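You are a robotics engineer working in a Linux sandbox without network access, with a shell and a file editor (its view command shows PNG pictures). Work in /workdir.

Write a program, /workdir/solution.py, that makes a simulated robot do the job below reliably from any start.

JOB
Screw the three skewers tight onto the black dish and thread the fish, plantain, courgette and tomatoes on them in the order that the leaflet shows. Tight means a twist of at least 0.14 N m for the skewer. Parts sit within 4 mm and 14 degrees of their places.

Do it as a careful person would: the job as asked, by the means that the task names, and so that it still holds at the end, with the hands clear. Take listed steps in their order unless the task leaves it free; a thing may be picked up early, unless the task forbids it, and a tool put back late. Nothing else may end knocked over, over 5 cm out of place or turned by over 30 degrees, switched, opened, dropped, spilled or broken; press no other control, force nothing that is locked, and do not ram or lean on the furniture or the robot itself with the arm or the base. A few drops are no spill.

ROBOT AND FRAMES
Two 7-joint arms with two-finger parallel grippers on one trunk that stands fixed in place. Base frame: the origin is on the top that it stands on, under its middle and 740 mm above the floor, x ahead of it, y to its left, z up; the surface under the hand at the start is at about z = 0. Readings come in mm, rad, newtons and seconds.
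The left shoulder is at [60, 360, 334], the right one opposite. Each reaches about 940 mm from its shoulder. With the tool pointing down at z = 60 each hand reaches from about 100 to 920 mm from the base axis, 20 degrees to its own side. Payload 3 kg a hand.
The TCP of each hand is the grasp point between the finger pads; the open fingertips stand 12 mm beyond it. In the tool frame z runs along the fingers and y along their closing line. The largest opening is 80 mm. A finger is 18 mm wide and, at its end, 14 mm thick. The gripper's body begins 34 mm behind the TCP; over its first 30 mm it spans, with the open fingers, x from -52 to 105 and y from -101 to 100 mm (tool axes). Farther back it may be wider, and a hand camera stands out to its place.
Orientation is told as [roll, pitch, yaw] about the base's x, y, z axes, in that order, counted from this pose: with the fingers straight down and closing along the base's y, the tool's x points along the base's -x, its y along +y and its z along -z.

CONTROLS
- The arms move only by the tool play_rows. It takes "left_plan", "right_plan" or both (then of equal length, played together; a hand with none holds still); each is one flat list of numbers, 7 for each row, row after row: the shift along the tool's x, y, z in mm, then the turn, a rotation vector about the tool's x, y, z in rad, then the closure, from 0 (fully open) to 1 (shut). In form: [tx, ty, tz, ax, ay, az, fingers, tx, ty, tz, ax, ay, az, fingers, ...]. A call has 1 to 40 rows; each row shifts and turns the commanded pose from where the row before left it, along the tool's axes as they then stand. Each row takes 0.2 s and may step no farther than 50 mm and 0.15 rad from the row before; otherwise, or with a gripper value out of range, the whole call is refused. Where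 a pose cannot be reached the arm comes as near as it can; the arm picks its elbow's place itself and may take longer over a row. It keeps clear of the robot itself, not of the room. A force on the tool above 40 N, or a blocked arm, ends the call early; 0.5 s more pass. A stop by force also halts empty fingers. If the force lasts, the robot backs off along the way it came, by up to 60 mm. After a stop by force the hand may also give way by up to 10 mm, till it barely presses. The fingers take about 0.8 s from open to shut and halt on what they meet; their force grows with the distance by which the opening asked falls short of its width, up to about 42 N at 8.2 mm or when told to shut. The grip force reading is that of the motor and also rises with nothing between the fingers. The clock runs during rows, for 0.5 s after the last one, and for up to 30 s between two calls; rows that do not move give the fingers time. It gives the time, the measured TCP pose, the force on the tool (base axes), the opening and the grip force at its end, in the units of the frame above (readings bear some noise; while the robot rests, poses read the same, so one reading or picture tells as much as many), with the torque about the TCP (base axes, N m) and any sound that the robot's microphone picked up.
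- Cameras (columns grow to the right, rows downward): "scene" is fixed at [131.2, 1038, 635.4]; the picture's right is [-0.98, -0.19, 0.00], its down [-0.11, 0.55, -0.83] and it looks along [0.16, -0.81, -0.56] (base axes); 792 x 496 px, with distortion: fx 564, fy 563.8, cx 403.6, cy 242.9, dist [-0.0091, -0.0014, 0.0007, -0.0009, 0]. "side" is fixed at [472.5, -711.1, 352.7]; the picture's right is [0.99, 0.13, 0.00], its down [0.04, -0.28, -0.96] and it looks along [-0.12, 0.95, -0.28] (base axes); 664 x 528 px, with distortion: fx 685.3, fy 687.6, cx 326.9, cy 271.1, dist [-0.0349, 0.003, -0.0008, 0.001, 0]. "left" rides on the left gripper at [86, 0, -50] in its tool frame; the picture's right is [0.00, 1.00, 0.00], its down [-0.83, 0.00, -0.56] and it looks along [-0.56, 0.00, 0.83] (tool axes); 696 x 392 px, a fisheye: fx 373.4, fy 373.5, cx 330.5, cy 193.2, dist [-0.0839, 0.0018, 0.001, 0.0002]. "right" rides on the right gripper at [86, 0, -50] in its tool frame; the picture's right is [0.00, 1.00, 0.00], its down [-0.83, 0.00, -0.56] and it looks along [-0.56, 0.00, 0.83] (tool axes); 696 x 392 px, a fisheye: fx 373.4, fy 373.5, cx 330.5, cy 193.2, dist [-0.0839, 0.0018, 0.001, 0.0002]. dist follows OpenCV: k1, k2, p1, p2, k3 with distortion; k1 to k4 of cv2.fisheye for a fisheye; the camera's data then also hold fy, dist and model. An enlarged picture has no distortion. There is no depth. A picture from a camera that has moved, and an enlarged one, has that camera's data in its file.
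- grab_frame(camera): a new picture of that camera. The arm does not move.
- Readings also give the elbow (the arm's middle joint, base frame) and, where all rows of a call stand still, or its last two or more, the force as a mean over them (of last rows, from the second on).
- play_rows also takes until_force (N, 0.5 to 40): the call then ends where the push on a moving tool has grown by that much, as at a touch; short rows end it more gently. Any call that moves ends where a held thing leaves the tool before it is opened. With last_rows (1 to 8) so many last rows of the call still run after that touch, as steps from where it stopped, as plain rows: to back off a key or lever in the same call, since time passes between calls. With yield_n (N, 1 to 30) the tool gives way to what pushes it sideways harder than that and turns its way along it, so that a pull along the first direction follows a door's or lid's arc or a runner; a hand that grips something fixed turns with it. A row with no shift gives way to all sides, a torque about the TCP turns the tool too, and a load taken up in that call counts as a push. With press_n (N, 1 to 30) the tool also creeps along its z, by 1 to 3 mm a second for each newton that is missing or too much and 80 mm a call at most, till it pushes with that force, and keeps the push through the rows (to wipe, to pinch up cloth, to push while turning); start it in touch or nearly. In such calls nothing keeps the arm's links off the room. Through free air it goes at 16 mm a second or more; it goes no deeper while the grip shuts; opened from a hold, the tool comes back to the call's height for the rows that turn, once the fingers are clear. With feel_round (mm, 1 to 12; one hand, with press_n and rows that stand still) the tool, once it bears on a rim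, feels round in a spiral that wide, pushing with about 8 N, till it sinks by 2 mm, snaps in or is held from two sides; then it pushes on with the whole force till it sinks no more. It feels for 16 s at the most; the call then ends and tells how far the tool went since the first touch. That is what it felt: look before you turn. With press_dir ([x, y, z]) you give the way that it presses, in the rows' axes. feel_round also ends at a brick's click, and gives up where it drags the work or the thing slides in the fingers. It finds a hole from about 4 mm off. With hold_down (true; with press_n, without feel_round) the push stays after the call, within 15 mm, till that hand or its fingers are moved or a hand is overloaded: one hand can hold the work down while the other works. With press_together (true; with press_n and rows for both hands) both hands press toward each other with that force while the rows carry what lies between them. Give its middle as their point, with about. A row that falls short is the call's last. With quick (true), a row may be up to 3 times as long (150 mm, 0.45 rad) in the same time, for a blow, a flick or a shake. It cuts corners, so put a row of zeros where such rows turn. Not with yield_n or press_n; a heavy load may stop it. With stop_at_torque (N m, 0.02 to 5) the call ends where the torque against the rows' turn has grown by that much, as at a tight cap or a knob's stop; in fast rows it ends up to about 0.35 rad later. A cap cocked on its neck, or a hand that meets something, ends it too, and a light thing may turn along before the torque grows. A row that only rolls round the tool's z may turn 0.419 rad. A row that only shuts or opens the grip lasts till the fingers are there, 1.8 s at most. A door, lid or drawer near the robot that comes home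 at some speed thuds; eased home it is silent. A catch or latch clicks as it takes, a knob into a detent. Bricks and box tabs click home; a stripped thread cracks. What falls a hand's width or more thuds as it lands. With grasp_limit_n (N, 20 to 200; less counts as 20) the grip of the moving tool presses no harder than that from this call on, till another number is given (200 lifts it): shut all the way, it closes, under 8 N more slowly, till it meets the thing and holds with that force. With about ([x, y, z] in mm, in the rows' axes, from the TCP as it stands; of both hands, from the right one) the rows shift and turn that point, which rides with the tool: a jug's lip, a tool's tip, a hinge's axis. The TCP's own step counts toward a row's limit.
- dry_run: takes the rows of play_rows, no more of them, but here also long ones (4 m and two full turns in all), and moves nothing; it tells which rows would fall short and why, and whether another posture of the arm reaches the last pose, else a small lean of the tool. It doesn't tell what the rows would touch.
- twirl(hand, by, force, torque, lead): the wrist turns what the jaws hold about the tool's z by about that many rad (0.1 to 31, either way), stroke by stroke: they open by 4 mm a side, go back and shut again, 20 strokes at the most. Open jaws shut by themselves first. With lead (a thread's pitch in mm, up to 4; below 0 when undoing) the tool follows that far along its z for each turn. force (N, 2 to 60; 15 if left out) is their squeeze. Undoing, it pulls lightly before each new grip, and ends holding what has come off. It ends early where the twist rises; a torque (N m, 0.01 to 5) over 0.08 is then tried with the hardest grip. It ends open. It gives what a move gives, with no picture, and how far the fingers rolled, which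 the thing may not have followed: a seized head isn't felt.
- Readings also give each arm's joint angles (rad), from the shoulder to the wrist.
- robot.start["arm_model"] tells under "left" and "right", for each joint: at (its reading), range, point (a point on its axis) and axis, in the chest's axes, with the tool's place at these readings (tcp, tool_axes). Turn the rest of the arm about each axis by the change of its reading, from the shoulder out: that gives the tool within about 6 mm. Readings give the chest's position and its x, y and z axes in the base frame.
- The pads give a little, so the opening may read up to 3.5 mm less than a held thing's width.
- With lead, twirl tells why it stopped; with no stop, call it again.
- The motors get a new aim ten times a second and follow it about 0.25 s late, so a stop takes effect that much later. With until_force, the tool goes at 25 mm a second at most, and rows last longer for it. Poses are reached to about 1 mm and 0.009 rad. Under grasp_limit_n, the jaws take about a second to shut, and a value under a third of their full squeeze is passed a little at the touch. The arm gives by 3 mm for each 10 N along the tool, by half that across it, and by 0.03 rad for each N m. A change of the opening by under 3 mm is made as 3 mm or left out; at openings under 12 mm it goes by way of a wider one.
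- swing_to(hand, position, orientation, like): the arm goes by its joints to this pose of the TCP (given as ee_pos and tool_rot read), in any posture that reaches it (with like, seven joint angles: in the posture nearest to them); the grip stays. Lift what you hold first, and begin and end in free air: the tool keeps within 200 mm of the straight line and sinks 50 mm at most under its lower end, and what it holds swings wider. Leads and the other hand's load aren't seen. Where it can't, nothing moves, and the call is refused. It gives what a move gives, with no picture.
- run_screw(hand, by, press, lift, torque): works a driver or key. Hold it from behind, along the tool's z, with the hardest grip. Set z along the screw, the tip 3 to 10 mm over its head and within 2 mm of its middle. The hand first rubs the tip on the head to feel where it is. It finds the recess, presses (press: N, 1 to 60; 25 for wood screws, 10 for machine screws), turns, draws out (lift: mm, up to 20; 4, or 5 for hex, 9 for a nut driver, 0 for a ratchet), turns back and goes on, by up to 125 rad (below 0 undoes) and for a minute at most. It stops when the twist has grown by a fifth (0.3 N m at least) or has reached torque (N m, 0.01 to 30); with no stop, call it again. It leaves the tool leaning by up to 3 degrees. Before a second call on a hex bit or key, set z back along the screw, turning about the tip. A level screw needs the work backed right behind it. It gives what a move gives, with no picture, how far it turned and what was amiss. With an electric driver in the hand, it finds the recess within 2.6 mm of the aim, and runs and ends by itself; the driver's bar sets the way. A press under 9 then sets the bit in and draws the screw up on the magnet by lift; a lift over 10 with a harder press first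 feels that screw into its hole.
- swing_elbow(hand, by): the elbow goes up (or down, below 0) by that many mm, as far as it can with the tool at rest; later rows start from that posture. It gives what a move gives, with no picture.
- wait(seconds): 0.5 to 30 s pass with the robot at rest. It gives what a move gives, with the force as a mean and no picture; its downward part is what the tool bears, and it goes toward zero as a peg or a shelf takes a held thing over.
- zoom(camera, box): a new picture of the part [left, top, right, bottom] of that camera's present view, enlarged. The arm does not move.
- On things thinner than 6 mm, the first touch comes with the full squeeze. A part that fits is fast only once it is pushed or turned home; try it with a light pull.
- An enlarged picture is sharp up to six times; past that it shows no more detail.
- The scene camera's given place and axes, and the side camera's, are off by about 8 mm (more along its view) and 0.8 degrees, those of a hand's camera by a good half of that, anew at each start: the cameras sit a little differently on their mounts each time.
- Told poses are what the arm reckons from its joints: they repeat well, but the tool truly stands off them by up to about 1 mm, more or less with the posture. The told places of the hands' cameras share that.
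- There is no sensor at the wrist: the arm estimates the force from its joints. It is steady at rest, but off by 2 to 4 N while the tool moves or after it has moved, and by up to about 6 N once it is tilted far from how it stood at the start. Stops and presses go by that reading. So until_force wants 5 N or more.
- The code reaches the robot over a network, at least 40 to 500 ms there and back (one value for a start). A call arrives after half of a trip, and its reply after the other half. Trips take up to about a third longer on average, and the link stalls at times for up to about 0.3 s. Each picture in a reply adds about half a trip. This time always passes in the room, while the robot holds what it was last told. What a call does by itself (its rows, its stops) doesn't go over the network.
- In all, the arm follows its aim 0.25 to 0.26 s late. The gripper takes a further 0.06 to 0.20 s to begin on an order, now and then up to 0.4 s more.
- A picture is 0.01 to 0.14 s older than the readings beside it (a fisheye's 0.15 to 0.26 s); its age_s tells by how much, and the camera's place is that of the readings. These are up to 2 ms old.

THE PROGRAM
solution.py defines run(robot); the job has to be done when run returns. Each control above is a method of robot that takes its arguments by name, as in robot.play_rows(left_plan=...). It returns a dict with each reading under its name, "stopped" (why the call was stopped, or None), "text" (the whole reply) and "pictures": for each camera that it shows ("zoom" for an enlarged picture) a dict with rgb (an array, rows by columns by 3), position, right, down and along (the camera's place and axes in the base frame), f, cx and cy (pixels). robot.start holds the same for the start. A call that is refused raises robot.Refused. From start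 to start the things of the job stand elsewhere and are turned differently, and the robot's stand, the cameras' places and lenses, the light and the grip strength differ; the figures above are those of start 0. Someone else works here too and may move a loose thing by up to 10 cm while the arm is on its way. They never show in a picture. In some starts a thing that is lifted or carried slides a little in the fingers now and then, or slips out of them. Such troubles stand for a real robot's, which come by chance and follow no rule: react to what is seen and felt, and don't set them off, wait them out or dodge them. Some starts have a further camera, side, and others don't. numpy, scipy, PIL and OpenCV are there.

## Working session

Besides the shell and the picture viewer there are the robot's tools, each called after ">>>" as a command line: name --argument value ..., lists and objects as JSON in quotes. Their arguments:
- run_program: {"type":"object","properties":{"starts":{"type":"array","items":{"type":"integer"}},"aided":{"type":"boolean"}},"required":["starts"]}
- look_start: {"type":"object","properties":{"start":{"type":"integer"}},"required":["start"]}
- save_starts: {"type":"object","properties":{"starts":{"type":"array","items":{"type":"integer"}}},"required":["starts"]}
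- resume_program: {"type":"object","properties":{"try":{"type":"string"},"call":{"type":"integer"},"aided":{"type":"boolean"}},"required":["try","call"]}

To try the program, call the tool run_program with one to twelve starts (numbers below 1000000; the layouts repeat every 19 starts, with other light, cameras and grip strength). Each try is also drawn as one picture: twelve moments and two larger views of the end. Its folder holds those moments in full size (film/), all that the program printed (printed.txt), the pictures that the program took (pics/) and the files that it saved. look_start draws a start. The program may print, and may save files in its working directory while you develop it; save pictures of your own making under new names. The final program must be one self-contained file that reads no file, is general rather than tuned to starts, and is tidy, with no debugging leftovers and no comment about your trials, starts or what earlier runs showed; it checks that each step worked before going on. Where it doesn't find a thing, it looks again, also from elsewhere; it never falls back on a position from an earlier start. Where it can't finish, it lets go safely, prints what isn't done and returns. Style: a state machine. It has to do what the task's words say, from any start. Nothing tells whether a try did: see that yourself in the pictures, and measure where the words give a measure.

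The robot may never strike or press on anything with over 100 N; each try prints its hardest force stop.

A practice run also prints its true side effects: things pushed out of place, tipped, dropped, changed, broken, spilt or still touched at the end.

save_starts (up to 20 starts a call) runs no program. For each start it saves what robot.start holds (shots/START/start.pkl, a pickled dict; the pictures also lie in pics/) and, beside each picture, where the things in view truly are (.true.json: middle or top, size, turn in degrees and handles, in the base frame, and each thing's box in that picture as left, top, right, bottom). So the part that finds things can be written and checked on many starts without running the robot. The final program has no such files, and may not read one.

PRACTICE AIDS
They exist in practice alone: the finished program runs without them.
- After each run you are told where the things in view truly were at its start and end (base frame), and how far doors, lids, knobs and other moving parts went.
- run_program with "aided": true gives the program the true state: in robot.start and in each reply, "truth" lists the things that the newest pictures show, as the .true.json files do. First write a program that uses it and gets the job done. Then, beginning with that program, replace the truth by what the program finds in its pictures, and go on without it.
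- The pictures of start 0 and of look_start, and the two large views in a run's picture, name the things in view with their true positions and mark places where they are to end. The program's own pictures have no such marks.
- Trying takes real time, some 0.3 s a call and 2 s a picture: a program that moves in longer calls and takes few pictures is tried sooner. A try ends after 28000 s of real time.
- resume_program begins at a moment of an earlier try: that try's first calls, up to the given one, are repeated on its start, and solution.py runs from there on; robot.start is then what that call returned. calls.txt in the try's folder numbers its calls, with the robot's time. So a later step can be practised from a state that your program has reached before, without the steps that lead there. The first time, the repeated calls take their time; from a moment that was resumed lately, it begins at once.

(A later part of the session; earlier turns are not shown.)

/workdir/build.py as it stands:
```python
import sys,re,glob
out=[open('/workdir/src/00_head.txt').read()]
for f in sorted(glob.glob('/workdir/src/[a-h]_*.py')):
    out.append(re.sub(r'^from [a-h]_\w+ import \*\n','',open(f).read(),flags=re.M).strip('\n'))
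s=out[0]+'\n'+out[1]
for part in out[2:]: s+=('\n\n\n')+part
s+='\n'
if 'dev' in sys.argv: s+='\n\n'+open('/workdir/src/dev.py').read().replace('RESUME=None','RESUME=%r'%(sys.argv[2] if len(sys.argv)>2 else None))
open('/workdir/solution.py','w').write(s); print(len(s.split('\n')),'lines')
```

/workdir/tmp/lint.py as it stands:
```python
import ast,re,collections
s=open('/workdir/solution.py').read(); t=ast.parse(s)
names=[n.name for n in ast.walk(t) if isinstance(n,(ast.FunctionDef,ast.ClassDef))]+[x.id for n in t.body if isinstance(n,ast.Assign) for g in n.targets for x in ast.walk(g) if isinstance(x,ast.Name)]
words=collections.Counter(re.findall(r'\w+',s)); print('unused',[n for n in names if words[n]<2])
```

```bash
cd /workdir && grep -v '^   eased' runs/085_start1034/log.txt | grep -v '^   \(dish\|POSTURE\|askew\|skin\|TRUTH\)' | cut -c1-190 | sed -n 14,175p
```

```text
== #692 t=1229 cpu=4 inspect right ('plantain', array([181., 164.,  11.]), 2)
   inspect plantain [ 369.  -168.6  117. ] d [0. 0. 0.] tilt 0 yaw -50 q 0.00 || err [  7.  -74.6  25. ] tilt 0 yaw -14.0
   inspect plantain [ 369.  -168.6  117. ] d [0. 0. 0.] tilt 0 yaw -103 q 0.00 || err [  7.  -74.6  25. ] tilt 0 yaw -14.0
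   inspect plantain [ 370.1 -169.6  135.5] d [ 1.1 -1.1 18.5] tilt 0 yaw -84 q 0.38 || err [  8.1 -75.6  43.5] tilt 0 yaw -14.0
inspect: the plantain is not on its post
== #703 t=1238 cpu=4 survey right ('plantain', array([181., 164.,  11.]), 2)
   [('plan', 392, -137), ('fish', 164, 287), ('toma', 183, -354)]
== #730 t=1275 cpu=6 choose left 
== #730 t=1275 cpu=6 locate left ('plantain', array([ 392., -137.,   17.]), 2)
   fit 2 [ 392.1 -134.3   15.7] tilt 2 yaw 56 q 0.68 || err [ 1.1  1.7 -1.3] tilt 0 yaw 130.0
   resting_pose plantain [ 392.3 -134.4   16.5] d [ 0.2 -0.1  0. ] tilt 0 yaw 57 q 0.65 || err [ 1.3  1.6 -0.5] tilt 0 yaw 130.0
== #738 t=1288 cpu=7 pick left ('plantain', array([ 392., -134.,   17.]), 2)
   descent left [ 399. -133.   23.] yaw 12 lean 48 roll 0 (array([ 0. , -0. ,  9.5]), array([ 0.74, -0.  , -0.67]))
   pick plantain [ 392.9 -134.6   16.5] d [ 0.6 -0.3  0. ] tilt 0 yaw 57 q 0.72 || err [ 1.9  1.4 -0.5] tilt 0 yaw 130.0
   #745 play_rows {'until_force': 8} [399.4, -133.1, 23.2] F [0.0, -2.9, -1.1] Tz -0.23 op 49.9 0.1  
   #746 play_rows {'grasp_limit_n': 20} [399.6, -132.8, 23.2] F [0.0, -2.9, -0.7] Tz -0.28 op 37.8 17.2  
== #749 t=1317 cpu=13 carry left ('plantain', array([ 393., -135.,   17.]), 2)
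   descent left [ 376. -168.  134.] yaw 14 lean 48 roll -0 (array([-0.2, -0. ,  9.8]), array([ 0.74, -0.  , -0.67]))
== #751 t=1318 cpu=13 align left ('plantain', array([ 393., -135.,   17.]), 2)
== #757 t=1324 cpu=13 thread left ('plantain', array([ 393., -135.,   17.]), 2)
   #759 play_rows {'until_force': 6} [376.6, -165.5, 169.0] F [-0.3, -2.9, -1.1] Tz -0.2 op 37.6 17.0  
   depth 11.2 off [0.1 0.3] 
   #760 play_rows {'until_force': 6} [376.8, -166.0, 133.6] F [0.7, -4.3, -1.8] Tz -0.3 op 37.6 17.5  
   depth 46.6 off [ 0.3 -0.2] 
== #763 t=1336 cpu=13 inspect left ('plantain', array([ 393., -135.,   17.]), 2)
   inspect plantain [ 369.9 -168.6  118.7] d [ 0.4 -1.   1.7] tilt 0 yaw -86 q 0.95 || err [1.9 1.4 1.7] tilt 0 yaw 130.0
RECOVERED plantain troubles 1.25
== #767 t=1337 cpu=13 choose left ('plantain', array([ 393., -135.,   17.]), 2)
== #767 t=1337 cpu=13 locate left ('fish', array([164., 287.,  18.]), 1)
   fit 2 [166.7 287.2  11.1] tilt 3 yaw 141 q 0.77 || err [ 0.7  1.2 -1.9] tilt 0 yaw -40.0
   resting_pose fish [167.1 287.   12.5] d [ 0.4 -0.2  0. ] tilt 0 yaw 141 q 0.72 || err [ 1.1  1.  -0.5] tilt 0 yaw -40.0
== #776 t=1348 cpu=14 pick left ('fish', array([167., 287.,  13.]), 1)
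   descent left [170. 285.  23.] yaw -39 lean 48 roll 0 (array([-5. , -0. ,  9.5]), array([ 0.74, -0.  , -0.67]))
   pick fish [167.  285.8  12.5] d [-0.1 -1.1  0. ] tilt 0 yaw -39 q 0.84 || err [ 1.  -0.2 -0.5] tilt 0 yaw -40.0
   #783 play_rows {'until_force': 8} [169.7, 284.0, 22.7] F [0.7, -1.4, -1.4] Tz 0.08 op 42.7 0.1  
   descent left [319. -71.  42.] yaw -176 lean 56 roll 0 (array([-4.9, -0. ,  9.5]), array([ 0.74, -0.  , -0.67]))
   #795 play_rows {'until_force': 8} [319.4, -71.1, 40.9] F [-0.1, 0.9, -3.8] Tz 0.2 op 33.4 1.3  
DROP fish [3, 3, 4] [(array([-27., -23.,  19.]), 0)]
carry: dropped on purpose
== #799 t=1387 cpu=17 recover left ('fish', array([167., 286.,  13.]), 1)
== #800 t=1389 cpu=17 inspect left ('fish', array([167., 286.,  13.]), 1)
   inspect fish [362.7 -94.4 115. ] d [0. 0. 0.] tilt 0 yaw -86 q 0.00 || err [  7.7 -74.4  45. ] tilt 0 yaw -85.0
   inspect fish [362.7 -94.4 115. ] d [0. 0. 0.] tilt 0 yaw -107 q 0.00 || err [  7.7 -74.4  45. ] tilt 0 yaw -85.0
   inspect fish [362.7 -94.4 115. ] d [0. 0. 0.] tilt 0 yaw -116 q 0.00 || err [  7.7 -74.4  45. ] tilt 0 yaw -85.0
inspect: the fish is not on its post
== #811 t=1398 cpu=17 survey left ('fish', array([167., 286.,  13.]), 1)
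   [('fish', 336, -74), ('toma', 184, -352)]
== #837 t=1435 cpu=19 choose right 
== #837 t=1435 cpu=19 locate right ('fish', array([336., -74.,  24.]), 1)
   fit 2 [338.4 -69.7  18.5] tilt 2 yaw 64 q 0.88 || err [ 1.4  0.3 -0.5] tilt 0 yaw 156.0
   resting_pose fish [338.5 -69.7  18.5] d [ 0.1 -0.1  0. ] tilt 0 yaw 65 q 0.86 || err [ 1.5  0.3 -0.5] tilt 0 yaw 156.0
   fit 3 [337.4 -69.1  20.5] tilt 20 yaw 65 q 0.62 || err [0.4 0.9 1.5] tilt 0 yaw 156.0
== #849 t=1454 cpu=20 pick right ('fish', array([337., -69.,  20.]), 1)
   no descent
== #849 t=1454 cpu=32 make_room right ('fish', array([337., -69.,  20.]), 1)
make_room: there is no way to the fish
== #849 t=1454 cpu=32 choose right ('fish', array([337., -69.,  20.]), 1)
== #849 t=1454 cpu=32 locate right ('fish', array([337., -69.,  20.]), 1)
   fit 2 [337.1 -69.6  20.3] tilt 7 yaw 65 q 0.82 || err [0.1 0.4 1.3] tilt 0 yaw 156.0
   resting_pose fish [338.2 -70.1  18.5] d [ 1.1 -0.4  0. ] tilt 0 yaw 66 q 0.74 || err [ 1.2 -0.1 -0.5] tilt 0 yaw 156.0
   fit 3 [336.8 -69.7  20.6] tilt 82 yaw 153 q 0.59 || err [-0.2  0.3  1.6] tilt 0 yaw 156.0
   resting_pose fish [335.  -69.1  22.8] d [-1.8  0.6  0. ] tilt 90 yaw 152 q 0.48 || err [-2.   0.9  3.8] tilt 0 yaw 156.0
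== #861 t=1485 cpu=33 pick right ('fish', array([335., -69.,  23.]), 1)
   descent left [330. -70.  26.] yaw -175 lean 59 roll 0 (array([ 0., -0.,  6.]), array([-0.45, -0.5 , -0.74]))
   pick fish [334.6 -69.5  22.8] d [-0.4 -0.4  0. ] tilt 90 yaw 152 q 0.48 || err [-2.4  0.5  3.8] tilt 0 yaw 156.0
   #869 play_rows {'until_force': 8} [330.3, -69.3, 25.7] F [-1.6, 1.2, -4.4] Tz 0.1 op 49.4 0.0  
== #880 t=1533 cpu=44 carry left ('fish', array([335., -69.,  23.]), 1)
   no descent
== #880 t=1533 cpu=44 set_down left ('fish', array([335., -69.,  23.]), 1)
   no descent
   no descent
   descent left [330. -70.  26.] yaw -175 lean 59 roll 0 (array([-0., -0.,  5.]), array([-0.45, -0.5 , -0.74]))
   #884 play_rows {'until_force': 6} [330.2, -69.7, 23.5] F [-1.9, 1.9, -4.1] Tz 0.01 op 40.0 0.1  
== #887 t=1548 cpu=44 choose left ('fish', array([334., -69.,  21.]), 1)
== #887 t=1548 cpu=44 locate left ('tomato', array([ 184., -352.,   18.]), 0)
   fit 2 [ 183.2 -352.    11.2] tilt 1 yaw 2 q 0.93 || err [ 1.2  1.  -2.8] tilt 180 yaw -61.0
   resting_pose tomato [ 184.  -351.2   14. ] d [0.8 0.8 0. ] tilt 0 yaw 2 q 0.85 || err [ 2.   1.8 -0. ] tilt 180 yaw -61.0
== #896 t=1560 cpu=45 pick left ('tomato', array([ 184., -351.,   14.]), 0)
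   descent right [ 188. -351.   24.] yaw 2 lean 51 roll -0 (array([-5. ,  0. ,  9.5]), array([ 0.78,  0.  , -0.63]))
   pick tomato [ 181.7 -353.4   14. ] d [-2.3 -2.1  0. ] tilt 0 yaw 2 q 0.95 || err [-0.3 -0.4 -0. ] tilt 180 yaw -61.0
   #905 play_rows {'until_force': 8} [187.1, -351.6, 24.0] F [2.7, 2.5, 1.0] Tz 0.25 op 41.0 0.1  
== #913 t=1592 cpu=46 carry right ('tomato', array([ 183., -352.,   14.]), 0)
   no descent
== #913 t=1592 cpu=46 set_down right ('tomato', array([ 183., -352.,   14.]), 0)
   descent right [514. -80.  24.] yaw -60 lean 51 roll 0 (array([-4.9,  0. ,  9.7]), array([ 0.78,  0.  , -0.63]))
   #917 play_rows {'until_force': 6} [514.3, -80.5, 23.5] F [2.5, 1.5, 1.0] Tz 0.13 op 31.4 1.1  
== #920 t=1608 cpu=46 choose right ('tomato', array([512., -77.,  14.]), 0)
== #920 t=1608 cpu=46 locate right ('tomato', array([512., -77.,  14.]), 0)
   fit 2 [512.7 -76.1  14.9] tilt 3 yaw 143 q 0.94 || err [ 0.7 -0.1  0.9] tilt 180 yaw -125.0
   resting_pose tomato [512.8 -76.3  14. ] d [ 0.1 -0.2  0. ] tilt 0 yaw 143 q 0.90 || err [ 0.8 -0.3 -0. ] tilt 180 yaw -125.0
== #929 t=1616 cpu=47 pick right ('tomato', array([513., -76.,  14.]), 0)
   descent right [513. -76.  16.] yaw 38 lean 0 roll -0 (array([-0.,  0.,  2.]), array([ 0.,  0., -1.]))
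   pick tomato [512.  -76.5  14. ] d [-0.8 -0.2  0. ] tilt 0 yaw 143 q 0.83 || err [-0.  -0.5 -0. ] tilt 180 yaw -125.0
   #936 play_rows {'until_force': 8} [513.1, -76.1, 15.9] F [2.5, 1.0, 0.3] Tz -0.11 op 47.0 0.1  
== #941 t=1636 cpu=47 carry right ('tomato', array([512., -76.,  14.]), 0)
   descent right [355. -21. 134.] yaw 50 lean 0 roll 0 (array([0.7, 0. , 1.8]), array([ 0.,  0., -1.]))
== #943 t=1637 cpu=47 align right ('tomato', array([512., -76.,  14.]), 0)
== #949 t=1643 cpu=47 thread right ('tomato', array([512., -76.,  14.]), 0)
   slide 0.2 grip 32.3 1.0 err [-0.   0.2 -0.1] tilt 180 yaw -112.0
   #954 play_rows {'until_force': 6} [355.5, -21.6, 167.6] F [2.6, 0.9, -0.1] Tz -0.09 op 32.2 0.5  
   depth 11.2 off [-0.4 -0. ] 
   slide -0.0 grip 32.2 0.9 err [ 0.3 -0.1  0.1] tilt 176 yaw -111.0
   #958 play_rows {'until_force': 6} [355.8, -21.9, 134.5] F [1.6, 1.5, -0.5] Tz -0.04 op 32.0 0.0  
   depth 44.3 off [-0.1 -0.3] 
== #961 t=1659 cpu=48 inspect right ('tomato', array([512., -76.,  14.]), 0)
   inspect tomato [355.3 -20.  113.6] d [-0.2  2.   0.1] tilt 0 yaw -85 q 0.88 || err [ 0.3 -0.   0.6] tilt 180 yaw -106.0
RECOVERED tomato troubles 2.25
== #965 t=1661 cpu=48 choose right ('tomato', array([512., -76.,  14.]), 0)
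== #966 t=1666 cpu=48 locate left ('fish', array([334., -69.,  21.]), 1)
   fit 2 [322.6 -69.7  26.3] tilt 33 yaw 79 q 0.83 || err [0.6 1.3 1.3] tilt 31 yaw 167.0
   fit 2 [322.6 -69.7  26.3] tilt 33 yaw 79 q 0.83 || err [0.6 1.3 1.3] tilt 31 yaw 167.0
   fit 3 [322.8 -69.8  25.8] tilt 33 yaw -13 q 0.66 || err [0.8 1.2 0.8] tilt 31 yaw 167.0
   fit 4 [322.9 -70.   25.6] tilt 33 yaw -12 q 0.62 || err [0.9 1.  0.6] tilt 31 yaw 167.0
== #986 t=1690 cpu=49 pick left ('fish', array([323., -70.,  26.]), 1)
   descent left [323. -70.  29.] yaw 170 lean 54 roll 2 (array([-2.4,  0. ,  1.8]), array([ 1.  ,  0.  , -0.05]))
   pick fish [321.4 -70.1  25.6] d [-1.5 -0.2  0. ] tilt 33 yaw 168 q 0.84 || err [-0.6  0.9  0.6] tilt 31 yaw 167.0
   #993 play_rows {'until_force': 8} [321.7, -70.3, 29.4] F [-1.1, -0.7, -3.8] Tz 0.18 op 49.0 0.2  
   descent left [ 332. -180.   45.] yaw 179 lean 60 roll 0 (array([-2.7,  0. ,  2.5]), array([ 1.  ,  0.  , -0.05]))
   #1005 play_rows {'until_force': 8} [331.2, -180.5, 45.4] F [-1.4, 0.7, -6.0] Tz -0.01 op 33.8 1.8  
DROP fish [4, 3, 4] [(array([ 82., -38.,  24.]), 28)]
carry: dropped on purpose
== #1009 t=1736 cpu=55 recover left ('fish', array([322., -70.,  26.]), 1)
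== #1010 t=1738 cpu=55 inspect left ('fish', array([322., -70.,  26.]), 1)
   inspect fish [362.2 -95.2 115. ] d [0. 0. 0.] tilt 0 yaw -86 q 0.00 || err [  7.2 -75.2  45. ] tilt 0 yaw -85.0
   inspect fish [362.2 -95.2 115. ] d [0. 0. 0.] tilt 0 yaw -108 q 0.00 || err [  7.2 -75.2  45. ] tilt 0 yaw -85.0
   inspect fish [364.1 -95.1 121.4] d [1.9 0.1 6.4] tilt 0 yaw -119 q 0.13 || err [  9.1 -75.1  51.4] tilt 0 yaw -85.0
inspect: the fish is not on its post
== #1021 t=1747 cpu=55 survey left ('fish', array([322., -70.,  26.]), 1)
   [('fish', 332, -181)]
== #1048 t=1784 cpu=58 choose right 
== #1048 t=1784 cpu=58 locate right ('fish', array([ 332., -181.,   24.]), 1)
   fit 2 [ 333.1 -179.4   25.7] tilt 30 yaw 88 q 0.78 || err [1.1 0.6 1.7] tilt 28 yaw 176.0
== #1056 t=1794 cpu=58 pick right ('fish', array([ 333., -179.,   26.]), 1)
   descent left [ 329. -180.   38.] yaw -177 lean 63 roll 0 (array([-9. , -0. ,  9.5]), array([ 1.  , -0.  ,  0.06]))
   pick fish [ 331.8 -179.4   25.7] d [-1.3 -0.   0. ] tilt 30 yaw 177 q 0.85 || err [-0.2  0.6  1.7] tilt 28 yaw 176.0
   #1065 play_rows {'until_force': 8} [328.2, -179.1, 38.9] F [-1.9, 0.3, -4.1] Tz 0.17 op 43.7 0.0  
== #1079 t=1855 cpu=73 carry left ('fish', array([ 332., -179.,   26.]), 1)
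   no descent
== #1079 t=1855 cpu=73 set_down left ('fish', array([ 332., -179.,   26.]), 1)
   descent left [208.  -1.  32.] yaw -84 lean 65 roll -0 (array([-9.5, -0. ,  9.7]), array([ 1.  , -0.  ,  0.06]))
   #1084 play_rows {'until_force': 6} [208.4, -2.4, 29.8] F [-0.5, -1.7, -0.4] Tz 0.15 op 33.1 2.2  
== #1087 t=1874 cpu=73 choose left ('fish', array([208.,   2.,  17.]), 1)
== #1087 t=1874 cpu=73 locate left ('fish', array([208.,   2.,  17.]), 1)
   fit 2 [209.4   1.2  13.2] tilt 2 yaw -1 q 0.90 || err [1.4 0.2 0.2] tilt 0 yaw -91.0
   resting_pose fish [209.2   0.8  12.5] d [-0.1 -0.4  0. ] tilt 0 yaw -1 q 0.89 || err [ 1.2 -0.2 -0.5] tilt 0 yaw -91.0
   fit 3 [209.4   1.6  13.7] tilt 3 yaw -90 q 0.78 || err [1.4 0.6 0.7] tilt 0 yaw -91.0
   resting_pose fish [209.2   1.   12.5] d [-0.2 -0.5  0. ] tilt 0 yaw -90 q 0.75 || err [ 1.2  0.  -0.5] tilt 0 yaw -91.0
== #1100 t=1889 cpu=74 pick left ('fish', array([209.,   1.,  13.]), 1)
   descent left [209.   1.  16.] yaw -90 lean 0 roll 0 (array([-0., -0.,  3.]), array([ 0.,  0., -1.]))
   pick fish [209.2   1.7  12.5] d [-0.1  0.6  0. ] tilt 0 yaw -90 q 0.86 || err [ 1.2  0.7 -0.5] tilt 0 yaw -91.0
   #1107 play_rows {'until_force': 8} [209.7, 0.9, 15.5] F [-0.1, -0.9, -1.9] Tz 0.1 op 49.0 0.1  
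== #1115 t=1914 cpu=74 carry left ('fish', array([209.,   1.,  13.]), 1)
   descent left [362. -96. 134.] yaw -85 lean 0 roll 0 (array([ 0.4, -0. ,  2.9]), array([ 0.,  0., -1.]))
== #1117 t=1917 cpu=74 align left ('fish', array([209.,   1.,  13.]), 1)
== #1123 t=1923 cpu=74 thread left ('fish', array([209.,   1.,  13.]), 1)
   #1125 play_rows {'until_force': 6} [362.6, -94.9, 166.7] F [-1.7, -1.3, -1.5] Tz 0.11 op 33.4 1.8  
   depth 11.7 off [ 0.2 -0.5] 
   #1126 play_rows {'until_force': 6} [362.3, -95.2, 133.3] F [-1.6, -1.5, -0.2] Tz -0.03 op 33.4 1.9  
   depth 45.1 off [-0.1 -0.8] 
== #1129 t=1935 cpu=74 inspect left ('fish', array([209.,   1.,  13.]), 1)
   inspect fish [363.9 -95.8 112.9] d [ 1.6 -1.8 -2.1] tilt 0 yaw -87 q 0.76 || err [ 1.9 -0.8 -2.1] tilt 0 yaw -87.0
RECOVERED fish troubles 1.5
```

```bash
cd /workdir && python build.py && python -m py_compile solution.py && python tmp/lint.py; awk 'length>120' solution.py | wc -l; grep -n -i 'pickle\|open(.*\.pkl\|truth\|DROP\b' solution.py | head; cp solution.py tmp/clean_v6.py; rm -rf tmp/src_v6; cp -r src tmp/src_v6; diff tmp/clean_v5.py solution.py
```

```text
2115 lines
unused []
0
350:        backdrop = view.masks["fish"] & ~view.masks["pink"] & inside & ~trusted
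351:        if kind is FISH and backdrop.sum() > 0.1 * (inside & ~trusted).sum():  # paper, or the dish, is nearly as pink
352:            inside &= view.red > (np.median(view.red[backdrop]) + np.percentile(view.red[inside], 85)) / 2
1095a1096
> FINGERTIP_LEANS = np.radians([0, 20, 40, 45, 48, 51, 55, 59, 63, 66])
1269c1270
< def taking(arm, thing, axes, p, R, **options):
---
> def taking(arm, thing, axes, p, R, narrower=0, **options):
1272c1273
<     descent = Descent(arm, p, R, held.opening(), held=held, **options)
---
>     descent = Descent(arm, p, R, held.opening() - narrower, held=held, **options)
1309,1310c1310,1311
<     places = [(0, 0, 6), (-5, 0, 6), (0, 0, 9.5), (-5, 0, 9.5), (-9, 0, 9.5)][: {SKEWER: 0, TOMATO: 4}.get(kind)]
<     for spin, lean, roll in itertools.product(YAWS, np.radians([0, 20, 40, 45, 48, 51, 55]), np.radians([0, 10, -10])):
---
>     places = [(0, 0, 6), (-5, 0, 6), (-7, 0, 8), (0, 0, 9.5), (-5, 0, 9.5), (-9, 0, 9.5)]
>     for spin, lean, roll in itertools.product(YAWS, FINGERTIP_LEANS, np.radians([0, 10, -10])):
1312c1313
<         for place in places:
---
>         for place in places[: {SKEWER: 0, TOMATO: 5}.get(kind)]:
1314c1315,1316
<             yield taking(arm, thing, axes, thing.centre - R @ place, R, back=-45 * R[:, 2], drawback=drawback, margin=1)
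---
>             p = thing.centre - R @ place
>             yield taking(arm, thing, axes, p, R, narrower=6, back=-45 * R[:, 2], drawback=drawback, margin=1)
1810a1813,1815
>         if self.scene.dish.covers(thing.centre) and thing.kind is not SKEWER:
>             for share in (1 / 8, 1):  # steeply at first, so as not to drag the dish by its rim
>                 arm.move(grasp.p + share * (grasp.ready - grasp.p) + 10 * UP, grasp.R, 6)
2022c2027
<         """Looks whether the thing has come to rest where it belongs."""
---
>         """Looks whether the thing has come to rest where it belongs; one that was lost on the way must show well."""
2034c2039
<             if quality > (0.5 if kind is SKEWER else 0.3) and np.linalg.norm(centre - place) < 8:
---
>             if quality > (0.3 if self.lifted else 0.45) and np.linalg.norm(centre - place) < 8:
```

>>> run_program --starts '[183,184,185,186]' --aided false

```text
start 183: the program ran to its end; ended at 1590 s after 793 calls; force stops 0; side effects: none; picture: runs/086_start183/film.png
truly, at the start (base frame, mm): skewer dish middle [287.0, -2.0, 15.0], turned -77.0 degrees; plantain slice middle [470.0, 111.0, 11.0], turned -82.0 degrees; fish chunk middle [328.0, 293.0, 25.0], turned -65.0 degrees; courgette slice middle [345.0, -426.0, 9.0], turned 96.0 degrees; cherry tomato middle [507.0, -357.0, 14.0], turned 25.0 degrees; courgette slice middle [189.0, -308.0, 9.0], turned 97.0 degrees; cherry tomato middle [337.0, -252.0, 26.0], turned -37.0 degrees; plantain slice middle [416.0, 415.0, 18.0], turned 122.0 degrees; fish chunk middle [270.0, 436.0, 13.0], turned 173.0 degrees; fish chunk middle [336.0, 390.0, 25.0], turned 1.0 degrees; courgette slice middle [489.0, -281.0, 21.0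], turned -142.0 degrees; cherry tomato middle [485.0, 13.0, 14.0], turned -54.0 degrees; plantain slice middle [498.0, -68.0, 11.0], turned -45.0 degrees; skewer middle [295.0, -342.0, 85.0], turned -91.0 degrees; skewer middle [370.0, -343.0, 85.0], turned -91.0 degrees; skewer middle [445.0, -343.0, 85.0], turned -91.0 degrees
truly, at the end (base frame, mm): skewer dish middle [287.0, -3.0, 15.0], turned -77.0 degrees; plantain slice middle [285.0, 9.0, 92.0], turned -76.0 degrees; fish chunk middle [267.0, 81.0, 70.0], turned -79.0 degrees; courgette slice middle [300.0, -64.0, 70.0], turned 137.0 degrees; cherry tomato middle [301.0, -64.0, 92.0], turned 84.0 degrees; courgette slice middle [266.0, 82.0, 91.0], turned -84.0 degrees; cherry tomato middle [267.0, 82.0, 113.0], turned 32.0 degrees; plantain slice middle [301.0, -64.0, 117.0], turned 65.0 degrees; fish chunk middle [284.0, 8.0, 115.0], turned -80.0 degrees; fish chunk middle [300.0, -64.0, 49.0], turned -77.0 degrees; courgette slice middle [284.0, 9.0, 45.0], turned -122.0 degrees; cherry tomato middle [284.0, 9.0, 67.0], turned -55.0 degrees; plantain slice middle [266.0, 81.0, 47.0], turned -7.0 degrees; skewer middle [301.0, -64.0, 91.0], turned -107.0 degrees; skewer middle [266.0, 82.0, 91.0], turned 88.0 degrees; skewer middle [284.0, 9.0, 91.0], turned -20.0 degrees

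start 184: the program ran to its end; ended at 1869 s after 1050 calls; force stops 0; side effects: none; picture: runs/086_start184/film.png
truly, at the start (base frame, mm): skewer dish middle [335.0, 188.0, 15.0], turned -90.0 degrees; plantain slice middle [222.0, 345.0, 11.0], turned -75.0 degrees; fish chunk middle [225.0, 266.0, 13.0], turned 64.0 degrees; courgette slice middle [371.0, -35.0, 21.0], turned 136.0 degrees; cherry tomato middle [524.0, 79.0, 14.0], turned 117.0 degrees; courgette slice middle [361.0, -207.0, 9.0], turned 90.0 degrees; cherry tomato middle [190.0, -21.0, 14.0], turned -114.0 degrees; plantain slice middle [187.0, 417.0, 11.0], turned 112.0 degrees; fish chunk middle [422.0, 353.0, 18.0], turned -168.0 degrees; fish chunk middle [494.0, 502.0, 19.0], turned 7.0 degrees; courgette slice middle [448.0, 285.0, 9.0], turned 139.0 degrees; cherry tomato middle [185.0, -165.0, 14.0], turned 173.0 degrees; plantain slice middle [203.0, 567.0, 11.0], turned 116.0 degrees; skewer middle [280.0, -145.0, 85.0], turned -90.0 degrees; skewer middle [355.0, -145.0, 85.0], turned -90.0 degrees; skewer middle [430.0, -145.0, 85.0], turned -90.0 degrees
truly, at the end (base frame, mm): skewer dish middle [335.0, 185.0, 15.0], turned -90.0 degrees; plantain slice middle [336.0, 197.0, 92.0], turned 125.0 degrees; fish chunk middle [336.0, 198.0, 115.0], turned -90.0 degrees; courgette slice middle [336.0, 197.0, 45.0], turned 163.0 degrees; cherry tomato middle [336.0, 196.0, 67.0], turned 96.0 degrees; courgette slice middle [336.0, 272.0, 91.0], turned 49.0 degrees; cherry tomato middle [335.0, 123.0, 92.0], turned -96.0 degrees; plantain slice middle [335.0, 121.0, 117.0], turned -22.0 degrees; fish chunk middle [335.0, 122.0, 49.0], turned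 -97.0 degrees; fish chunk middle [336.0, 271.0, 70.0], turned -85.0 degrees; courgette slice middle [335.0, 122.0, 70.0], turned 104.0 degrees; cherry tomato middle [336.0, 271.0, 113.0], turned 79.0 degrees; plantain slice middle [336.0, 272.0, 47.0], turned 131.0 degrees; skewer middle [335.0, 197.0, 91.0], turned -62.0 degrees; skewer middle [336.0, 272.0, 91.0], turned 56.0 degrees; skewer middle [335.0, 122.0, 91.0], turned -78.0 degrees
carry: the tomato has slipped out of the fingers
inspect: the tomato is not on its post
carry: the fish has slipped out of the fingers
inspect: the fish is not on its post

start 185: the program ran to its end; ended at 1437 s after 804 calls; force stops 0; side effects: none; picture: runs/086_start185/film.png
truly, at the start (base frame, mm): skewer dish middle [308.0, -52.0, 15.0], turned -73.0 degrees; plantain slice middle [189.0, 312.0, 11.0], turned 77.0 degrees; fish chunk middle [405.0, 272.0, 25.0], turned 7.0 degrees; courgette slice middle [191.0, -244.0, 9.0], turned 18.0 degrees; cherry tomato middle [353.0, -474.0, 14.0], turned 34.0 degrees; courgette slice middle [192.0, -427.0, 9.0], turned -162.0 degrees; cherry tomato middle [442.0, -6.0, 14.0], turned -52.0 degrees; plantain slice middle [496.0, 224.0, 16.0], turned -91.0 degrees; fish chunk middle [185.0, 137.0, 13.0], turned 109.0 degrees; fish chunk middle [328.0, 358.0, 13.0], turned -37.0 degrees; courgette slice middle [526.0, -19.0, 9.0], turned 120.0 degrees; cherry tomato middle [511.0, -343.0, 14.0], turned 69.0 degrees; plantain slice middle [338.0, 189.0, 23.0], turned 134.0 degrees; skewer middle [280.0, -395.0, 85.0], turned -90.0 degrees; skewer middle [355.0, -395.0, 85.0], turned -90.0 degrees; skewer middle [430.0, -395.0, 85.0], turned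 -90.0 degrees
truly, at the end (base frame, mm): skewer dish middle [309.0, -51.0, 15.0], turned -74.0 degrees; plantain slice middle [327.0, -111.0, 117.0], turned 3.0 degrees; fish chunk middle [285.0, 33.0, 70.0], turned -75.0 degrees; courgette slice middle [326.0, -111.0, 70.0], turned 94.0 degrees; cherry tomato middle [285.0, 32.0, 113.0], turned 163.0 degrees; courgette slice middle [284.0, 33.0, 91.0], turned 53.0 degrees; cherry tomato middle [306.0, -39.0, 67.0], turned -49.0 degrees; plantain slice middle [306.0, -39.0, 92.0], turned 70.0 degrees; fish chunk middle [327.0, -111.0, 49.0], turned -81.0 degrees; fish chunk middle [305.0, -40.0, 115.0], turned -74.0 degrees; courgette slice middle [305.0, -39.0, 45.0], turned 126.0 degrees; cherry tomato middle [327.0, -111.0, 92.0], turned 117.0 degrees; plantain slice middle [284.0, 33.0, 47.0], turned 139.0 degrees; skewer middle [326.0, -111.0, 91.0], turned -75.0 degrees; skewer middle [284.0, 33.0, 91.0], turned -28.0 degrees; skewer middle [305.0, -39.0, 91.0], turned -30.0 degrees

start 186: the program ran to its end; ended at 1324 s after 797 calls; force stops 0; side effects: none; picture: runs/086_start186/film.png
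truly, at the start (base frame, mm): skewer dish middle [335.0, 88.0, 15.0], turned -90.0 degrees; plantain slice middle [202.0, 454.0, 11.0], turned -113.0 degrees; fish chunk middle [493.0, 295.0, 18.0], turned -176.0 degrees; courgette slice middle [441.0, 162.0, 9.0], turned -154.0 degrees; cherry tomato middle [472.0, 35.0, 14.0], turned -145.0 degrees; courgette slice middle [307.0, -146.0, 21.0], turned 166.0 degrees; cherry tomato middle [206.0, 35.0, 14.0], turned -80.0 degrees; plantain slice middle [212.0, 157.0, 11.0], turned -127.0 degrees; fish chunk middle [236.0, 348.0, 25.0], turned 33.0 degrees; fish chunk middle [313.0, 331.0, 25.0], turned -26.0 degrees; courgette slice middle [178.0, -232.0, 9.0], turned -117.0 degrees; cherry tomato middle [194.0, -35.0, 14.0], turned 32.0 degrees; plantain slice middle [318.0, 394.0, 23.0], turned 177.0 degrees; skewer middle [305.0, -262.0, 85.0], turned -101.0 degrees; skewer middle [378.0, -277.0, 85.0], turned -101.0 degrees; skewer middle [452.0, -292.0, 85.0], turned -101.0 degrees
truly, at the end (base frame, mm): skewer dish middle [334.0, 86.0, 15.0], turned -90.0 degrees; plantain slice middle [334.0, 24.0, 117.0], turned 54.0 degrees; fish chunk middle [333.0, 23.0, 49.0], turned -95.0 degrees; courgette slice middle [334.0, 98.0, 45.0], turned -119.0 degrees; cherry tomato middle [334.0, 99.0, 67.0], turned 85.0 degrees; courgette slice middle [333.0, 23.0, 70.0], turned 171.0 degrees; cherry tomato middle [333.0, 23.0, 92.0], turned -68.0 degrees; plantain slice middle [333.0, 173.0, 47.0], turned 59.0 degrees; fish chunk middle [333.0, 98.0, 115.0], turned -96.0 degrees; fish chunk middle [333.0, 173.0, 70.0], turned -98.0 degrees; courgette slice middle [334.0, 173.0, 91.0], turned -168.0 degrees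; cherry tomato middle [334.0, 172.0, 113.0], turned 67.0 degrees; plantain slice middle [334.0, 97.0, 92.0], turned 121.0 degrees; skewer middle [334.0, 23.0, 91.0], turned -177.0 degrees; skewer middle [334.0, 173.0, 91.0], turned -57.0 degrees; skewer middle [334.0, 98.0, 91.0], turned -57.0 degrees
pick: stopped in row 1 (left hand): the held thing left the tool; the commanded pose is now the measured one
```

```bash
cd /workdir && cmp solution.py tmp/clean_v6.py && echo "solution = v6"
```

```text
solution = v6
```

View /workdir/runs/086_start184/film.png

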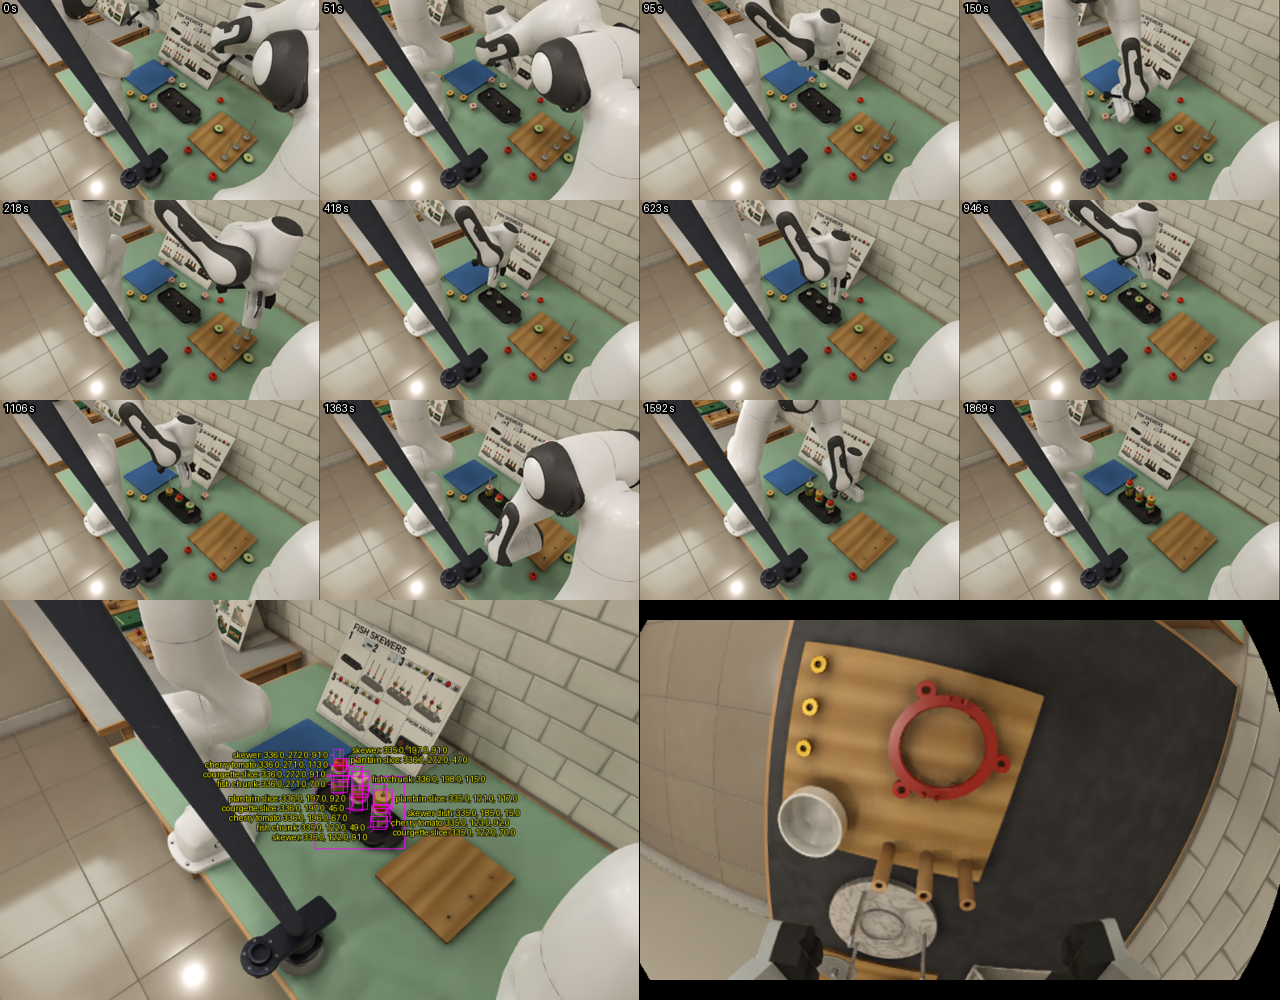

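>>> run_program --starts '[187]' --aided false

```text
start 187: the program ran to its end; ended at 1486 s after 816 calls; force stops 0; side effects: none; picture: runs/087_start187/film.png
truly, at the start (base frame, mm): skewer dish middle [377.0, 2.0, 15.0], turned -88.0 degrees; plantain slice middle [329.0, 234.0, 23.0], turned 174.0 degrees; fish chunk middle [481.0, 71.0, 13.0], turned 177.0 degrees; courgette slice middle [516.0, -331.0, 9.0], turned 167.0 degrees; cherry tomato middle [207.0, -205.0, 14.0], turned 111.0 degrees; courgette slice middle [463.0, -433.0, 9.0], turned -108.0 degrees; cherry tomato middle [500.0, -184.0, 14.0], turned -174.0 degrees; plantain slice middle [181.0, 88.0, 11.0], turned -6.0 degrees; fish chunk middle [223.0, 169.0, 25.0], turned 141.0 degrees; fish chunk middle [451.0, 186.0, 13.0], turned -119.0 degrees; courgette slice middle [443.0, -174.0, 21.0], turned -4.0 degrees; cherry tomato middle [352.0, -200.0, 26.0], turned 17.0 degrees; plantain slice middle [439.0, 252.0, 18.0], turned 62.0 degrees; skewer middle [280.0, -345.0, 85.0], turned -90.0 degrees; skewer middle [355.0, -345.0, 85.0], turned -90.0 degrees; skewer middle [430.0, -345.0, 85.0], turned -90.0 degrees
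truly, at the end (base frame, mm): skewer dish middle [377.0, 3.0, 15.0], turned -88.0 degrees; plantain slice middle [379.0, -59.0, 117.0], turned 53.0 degrees; fish chunk middle [379.0, -59.0, 49.0], turned -89.0 degrees; courgette slice middle [375.0, 91.0, 91.0], turned -131.0 degrees; cherry tomato middle [376.0, 90.0, 113.0], turned 146.0 degrees; courgette slice middle [377.0, 16.0, 45.0], turned -23.0 degrees; cherry tomato middle [377.0, 15.0, 67.0], turned 47.0 degrees; plantain slice middle [375.0, 90.0, 47.0], turned -13.0 degrees; fish chunk middle [374.0, 90.0, 70.0], turned -97.0 degrees; fish chunk middle [378.0, 15.0, 115.0], turned -90.0 degrees; courgette slice middle [380.0, -60.0, 70.0], turned 45.0 degrees; cherry tomato middle [379.0, -59.0, 92.0], turned 16.0 degrees; plantain slice middle [377.0, 15.0, 92.0], turned -166.0 degrees; skewer middle [379.0, -59.0, 91.0], turned -149.0 degrees; skewer middle [375.0, 91.0, 91.0], turned 76.0 degrees; skewer middle [377.0, 16.0, 91.0], turned -50.0 degrees
carry: stopped (right hand): the held thing left the tool; the commanded pose is now the measured one
inspect: the skewer is not on its post
```

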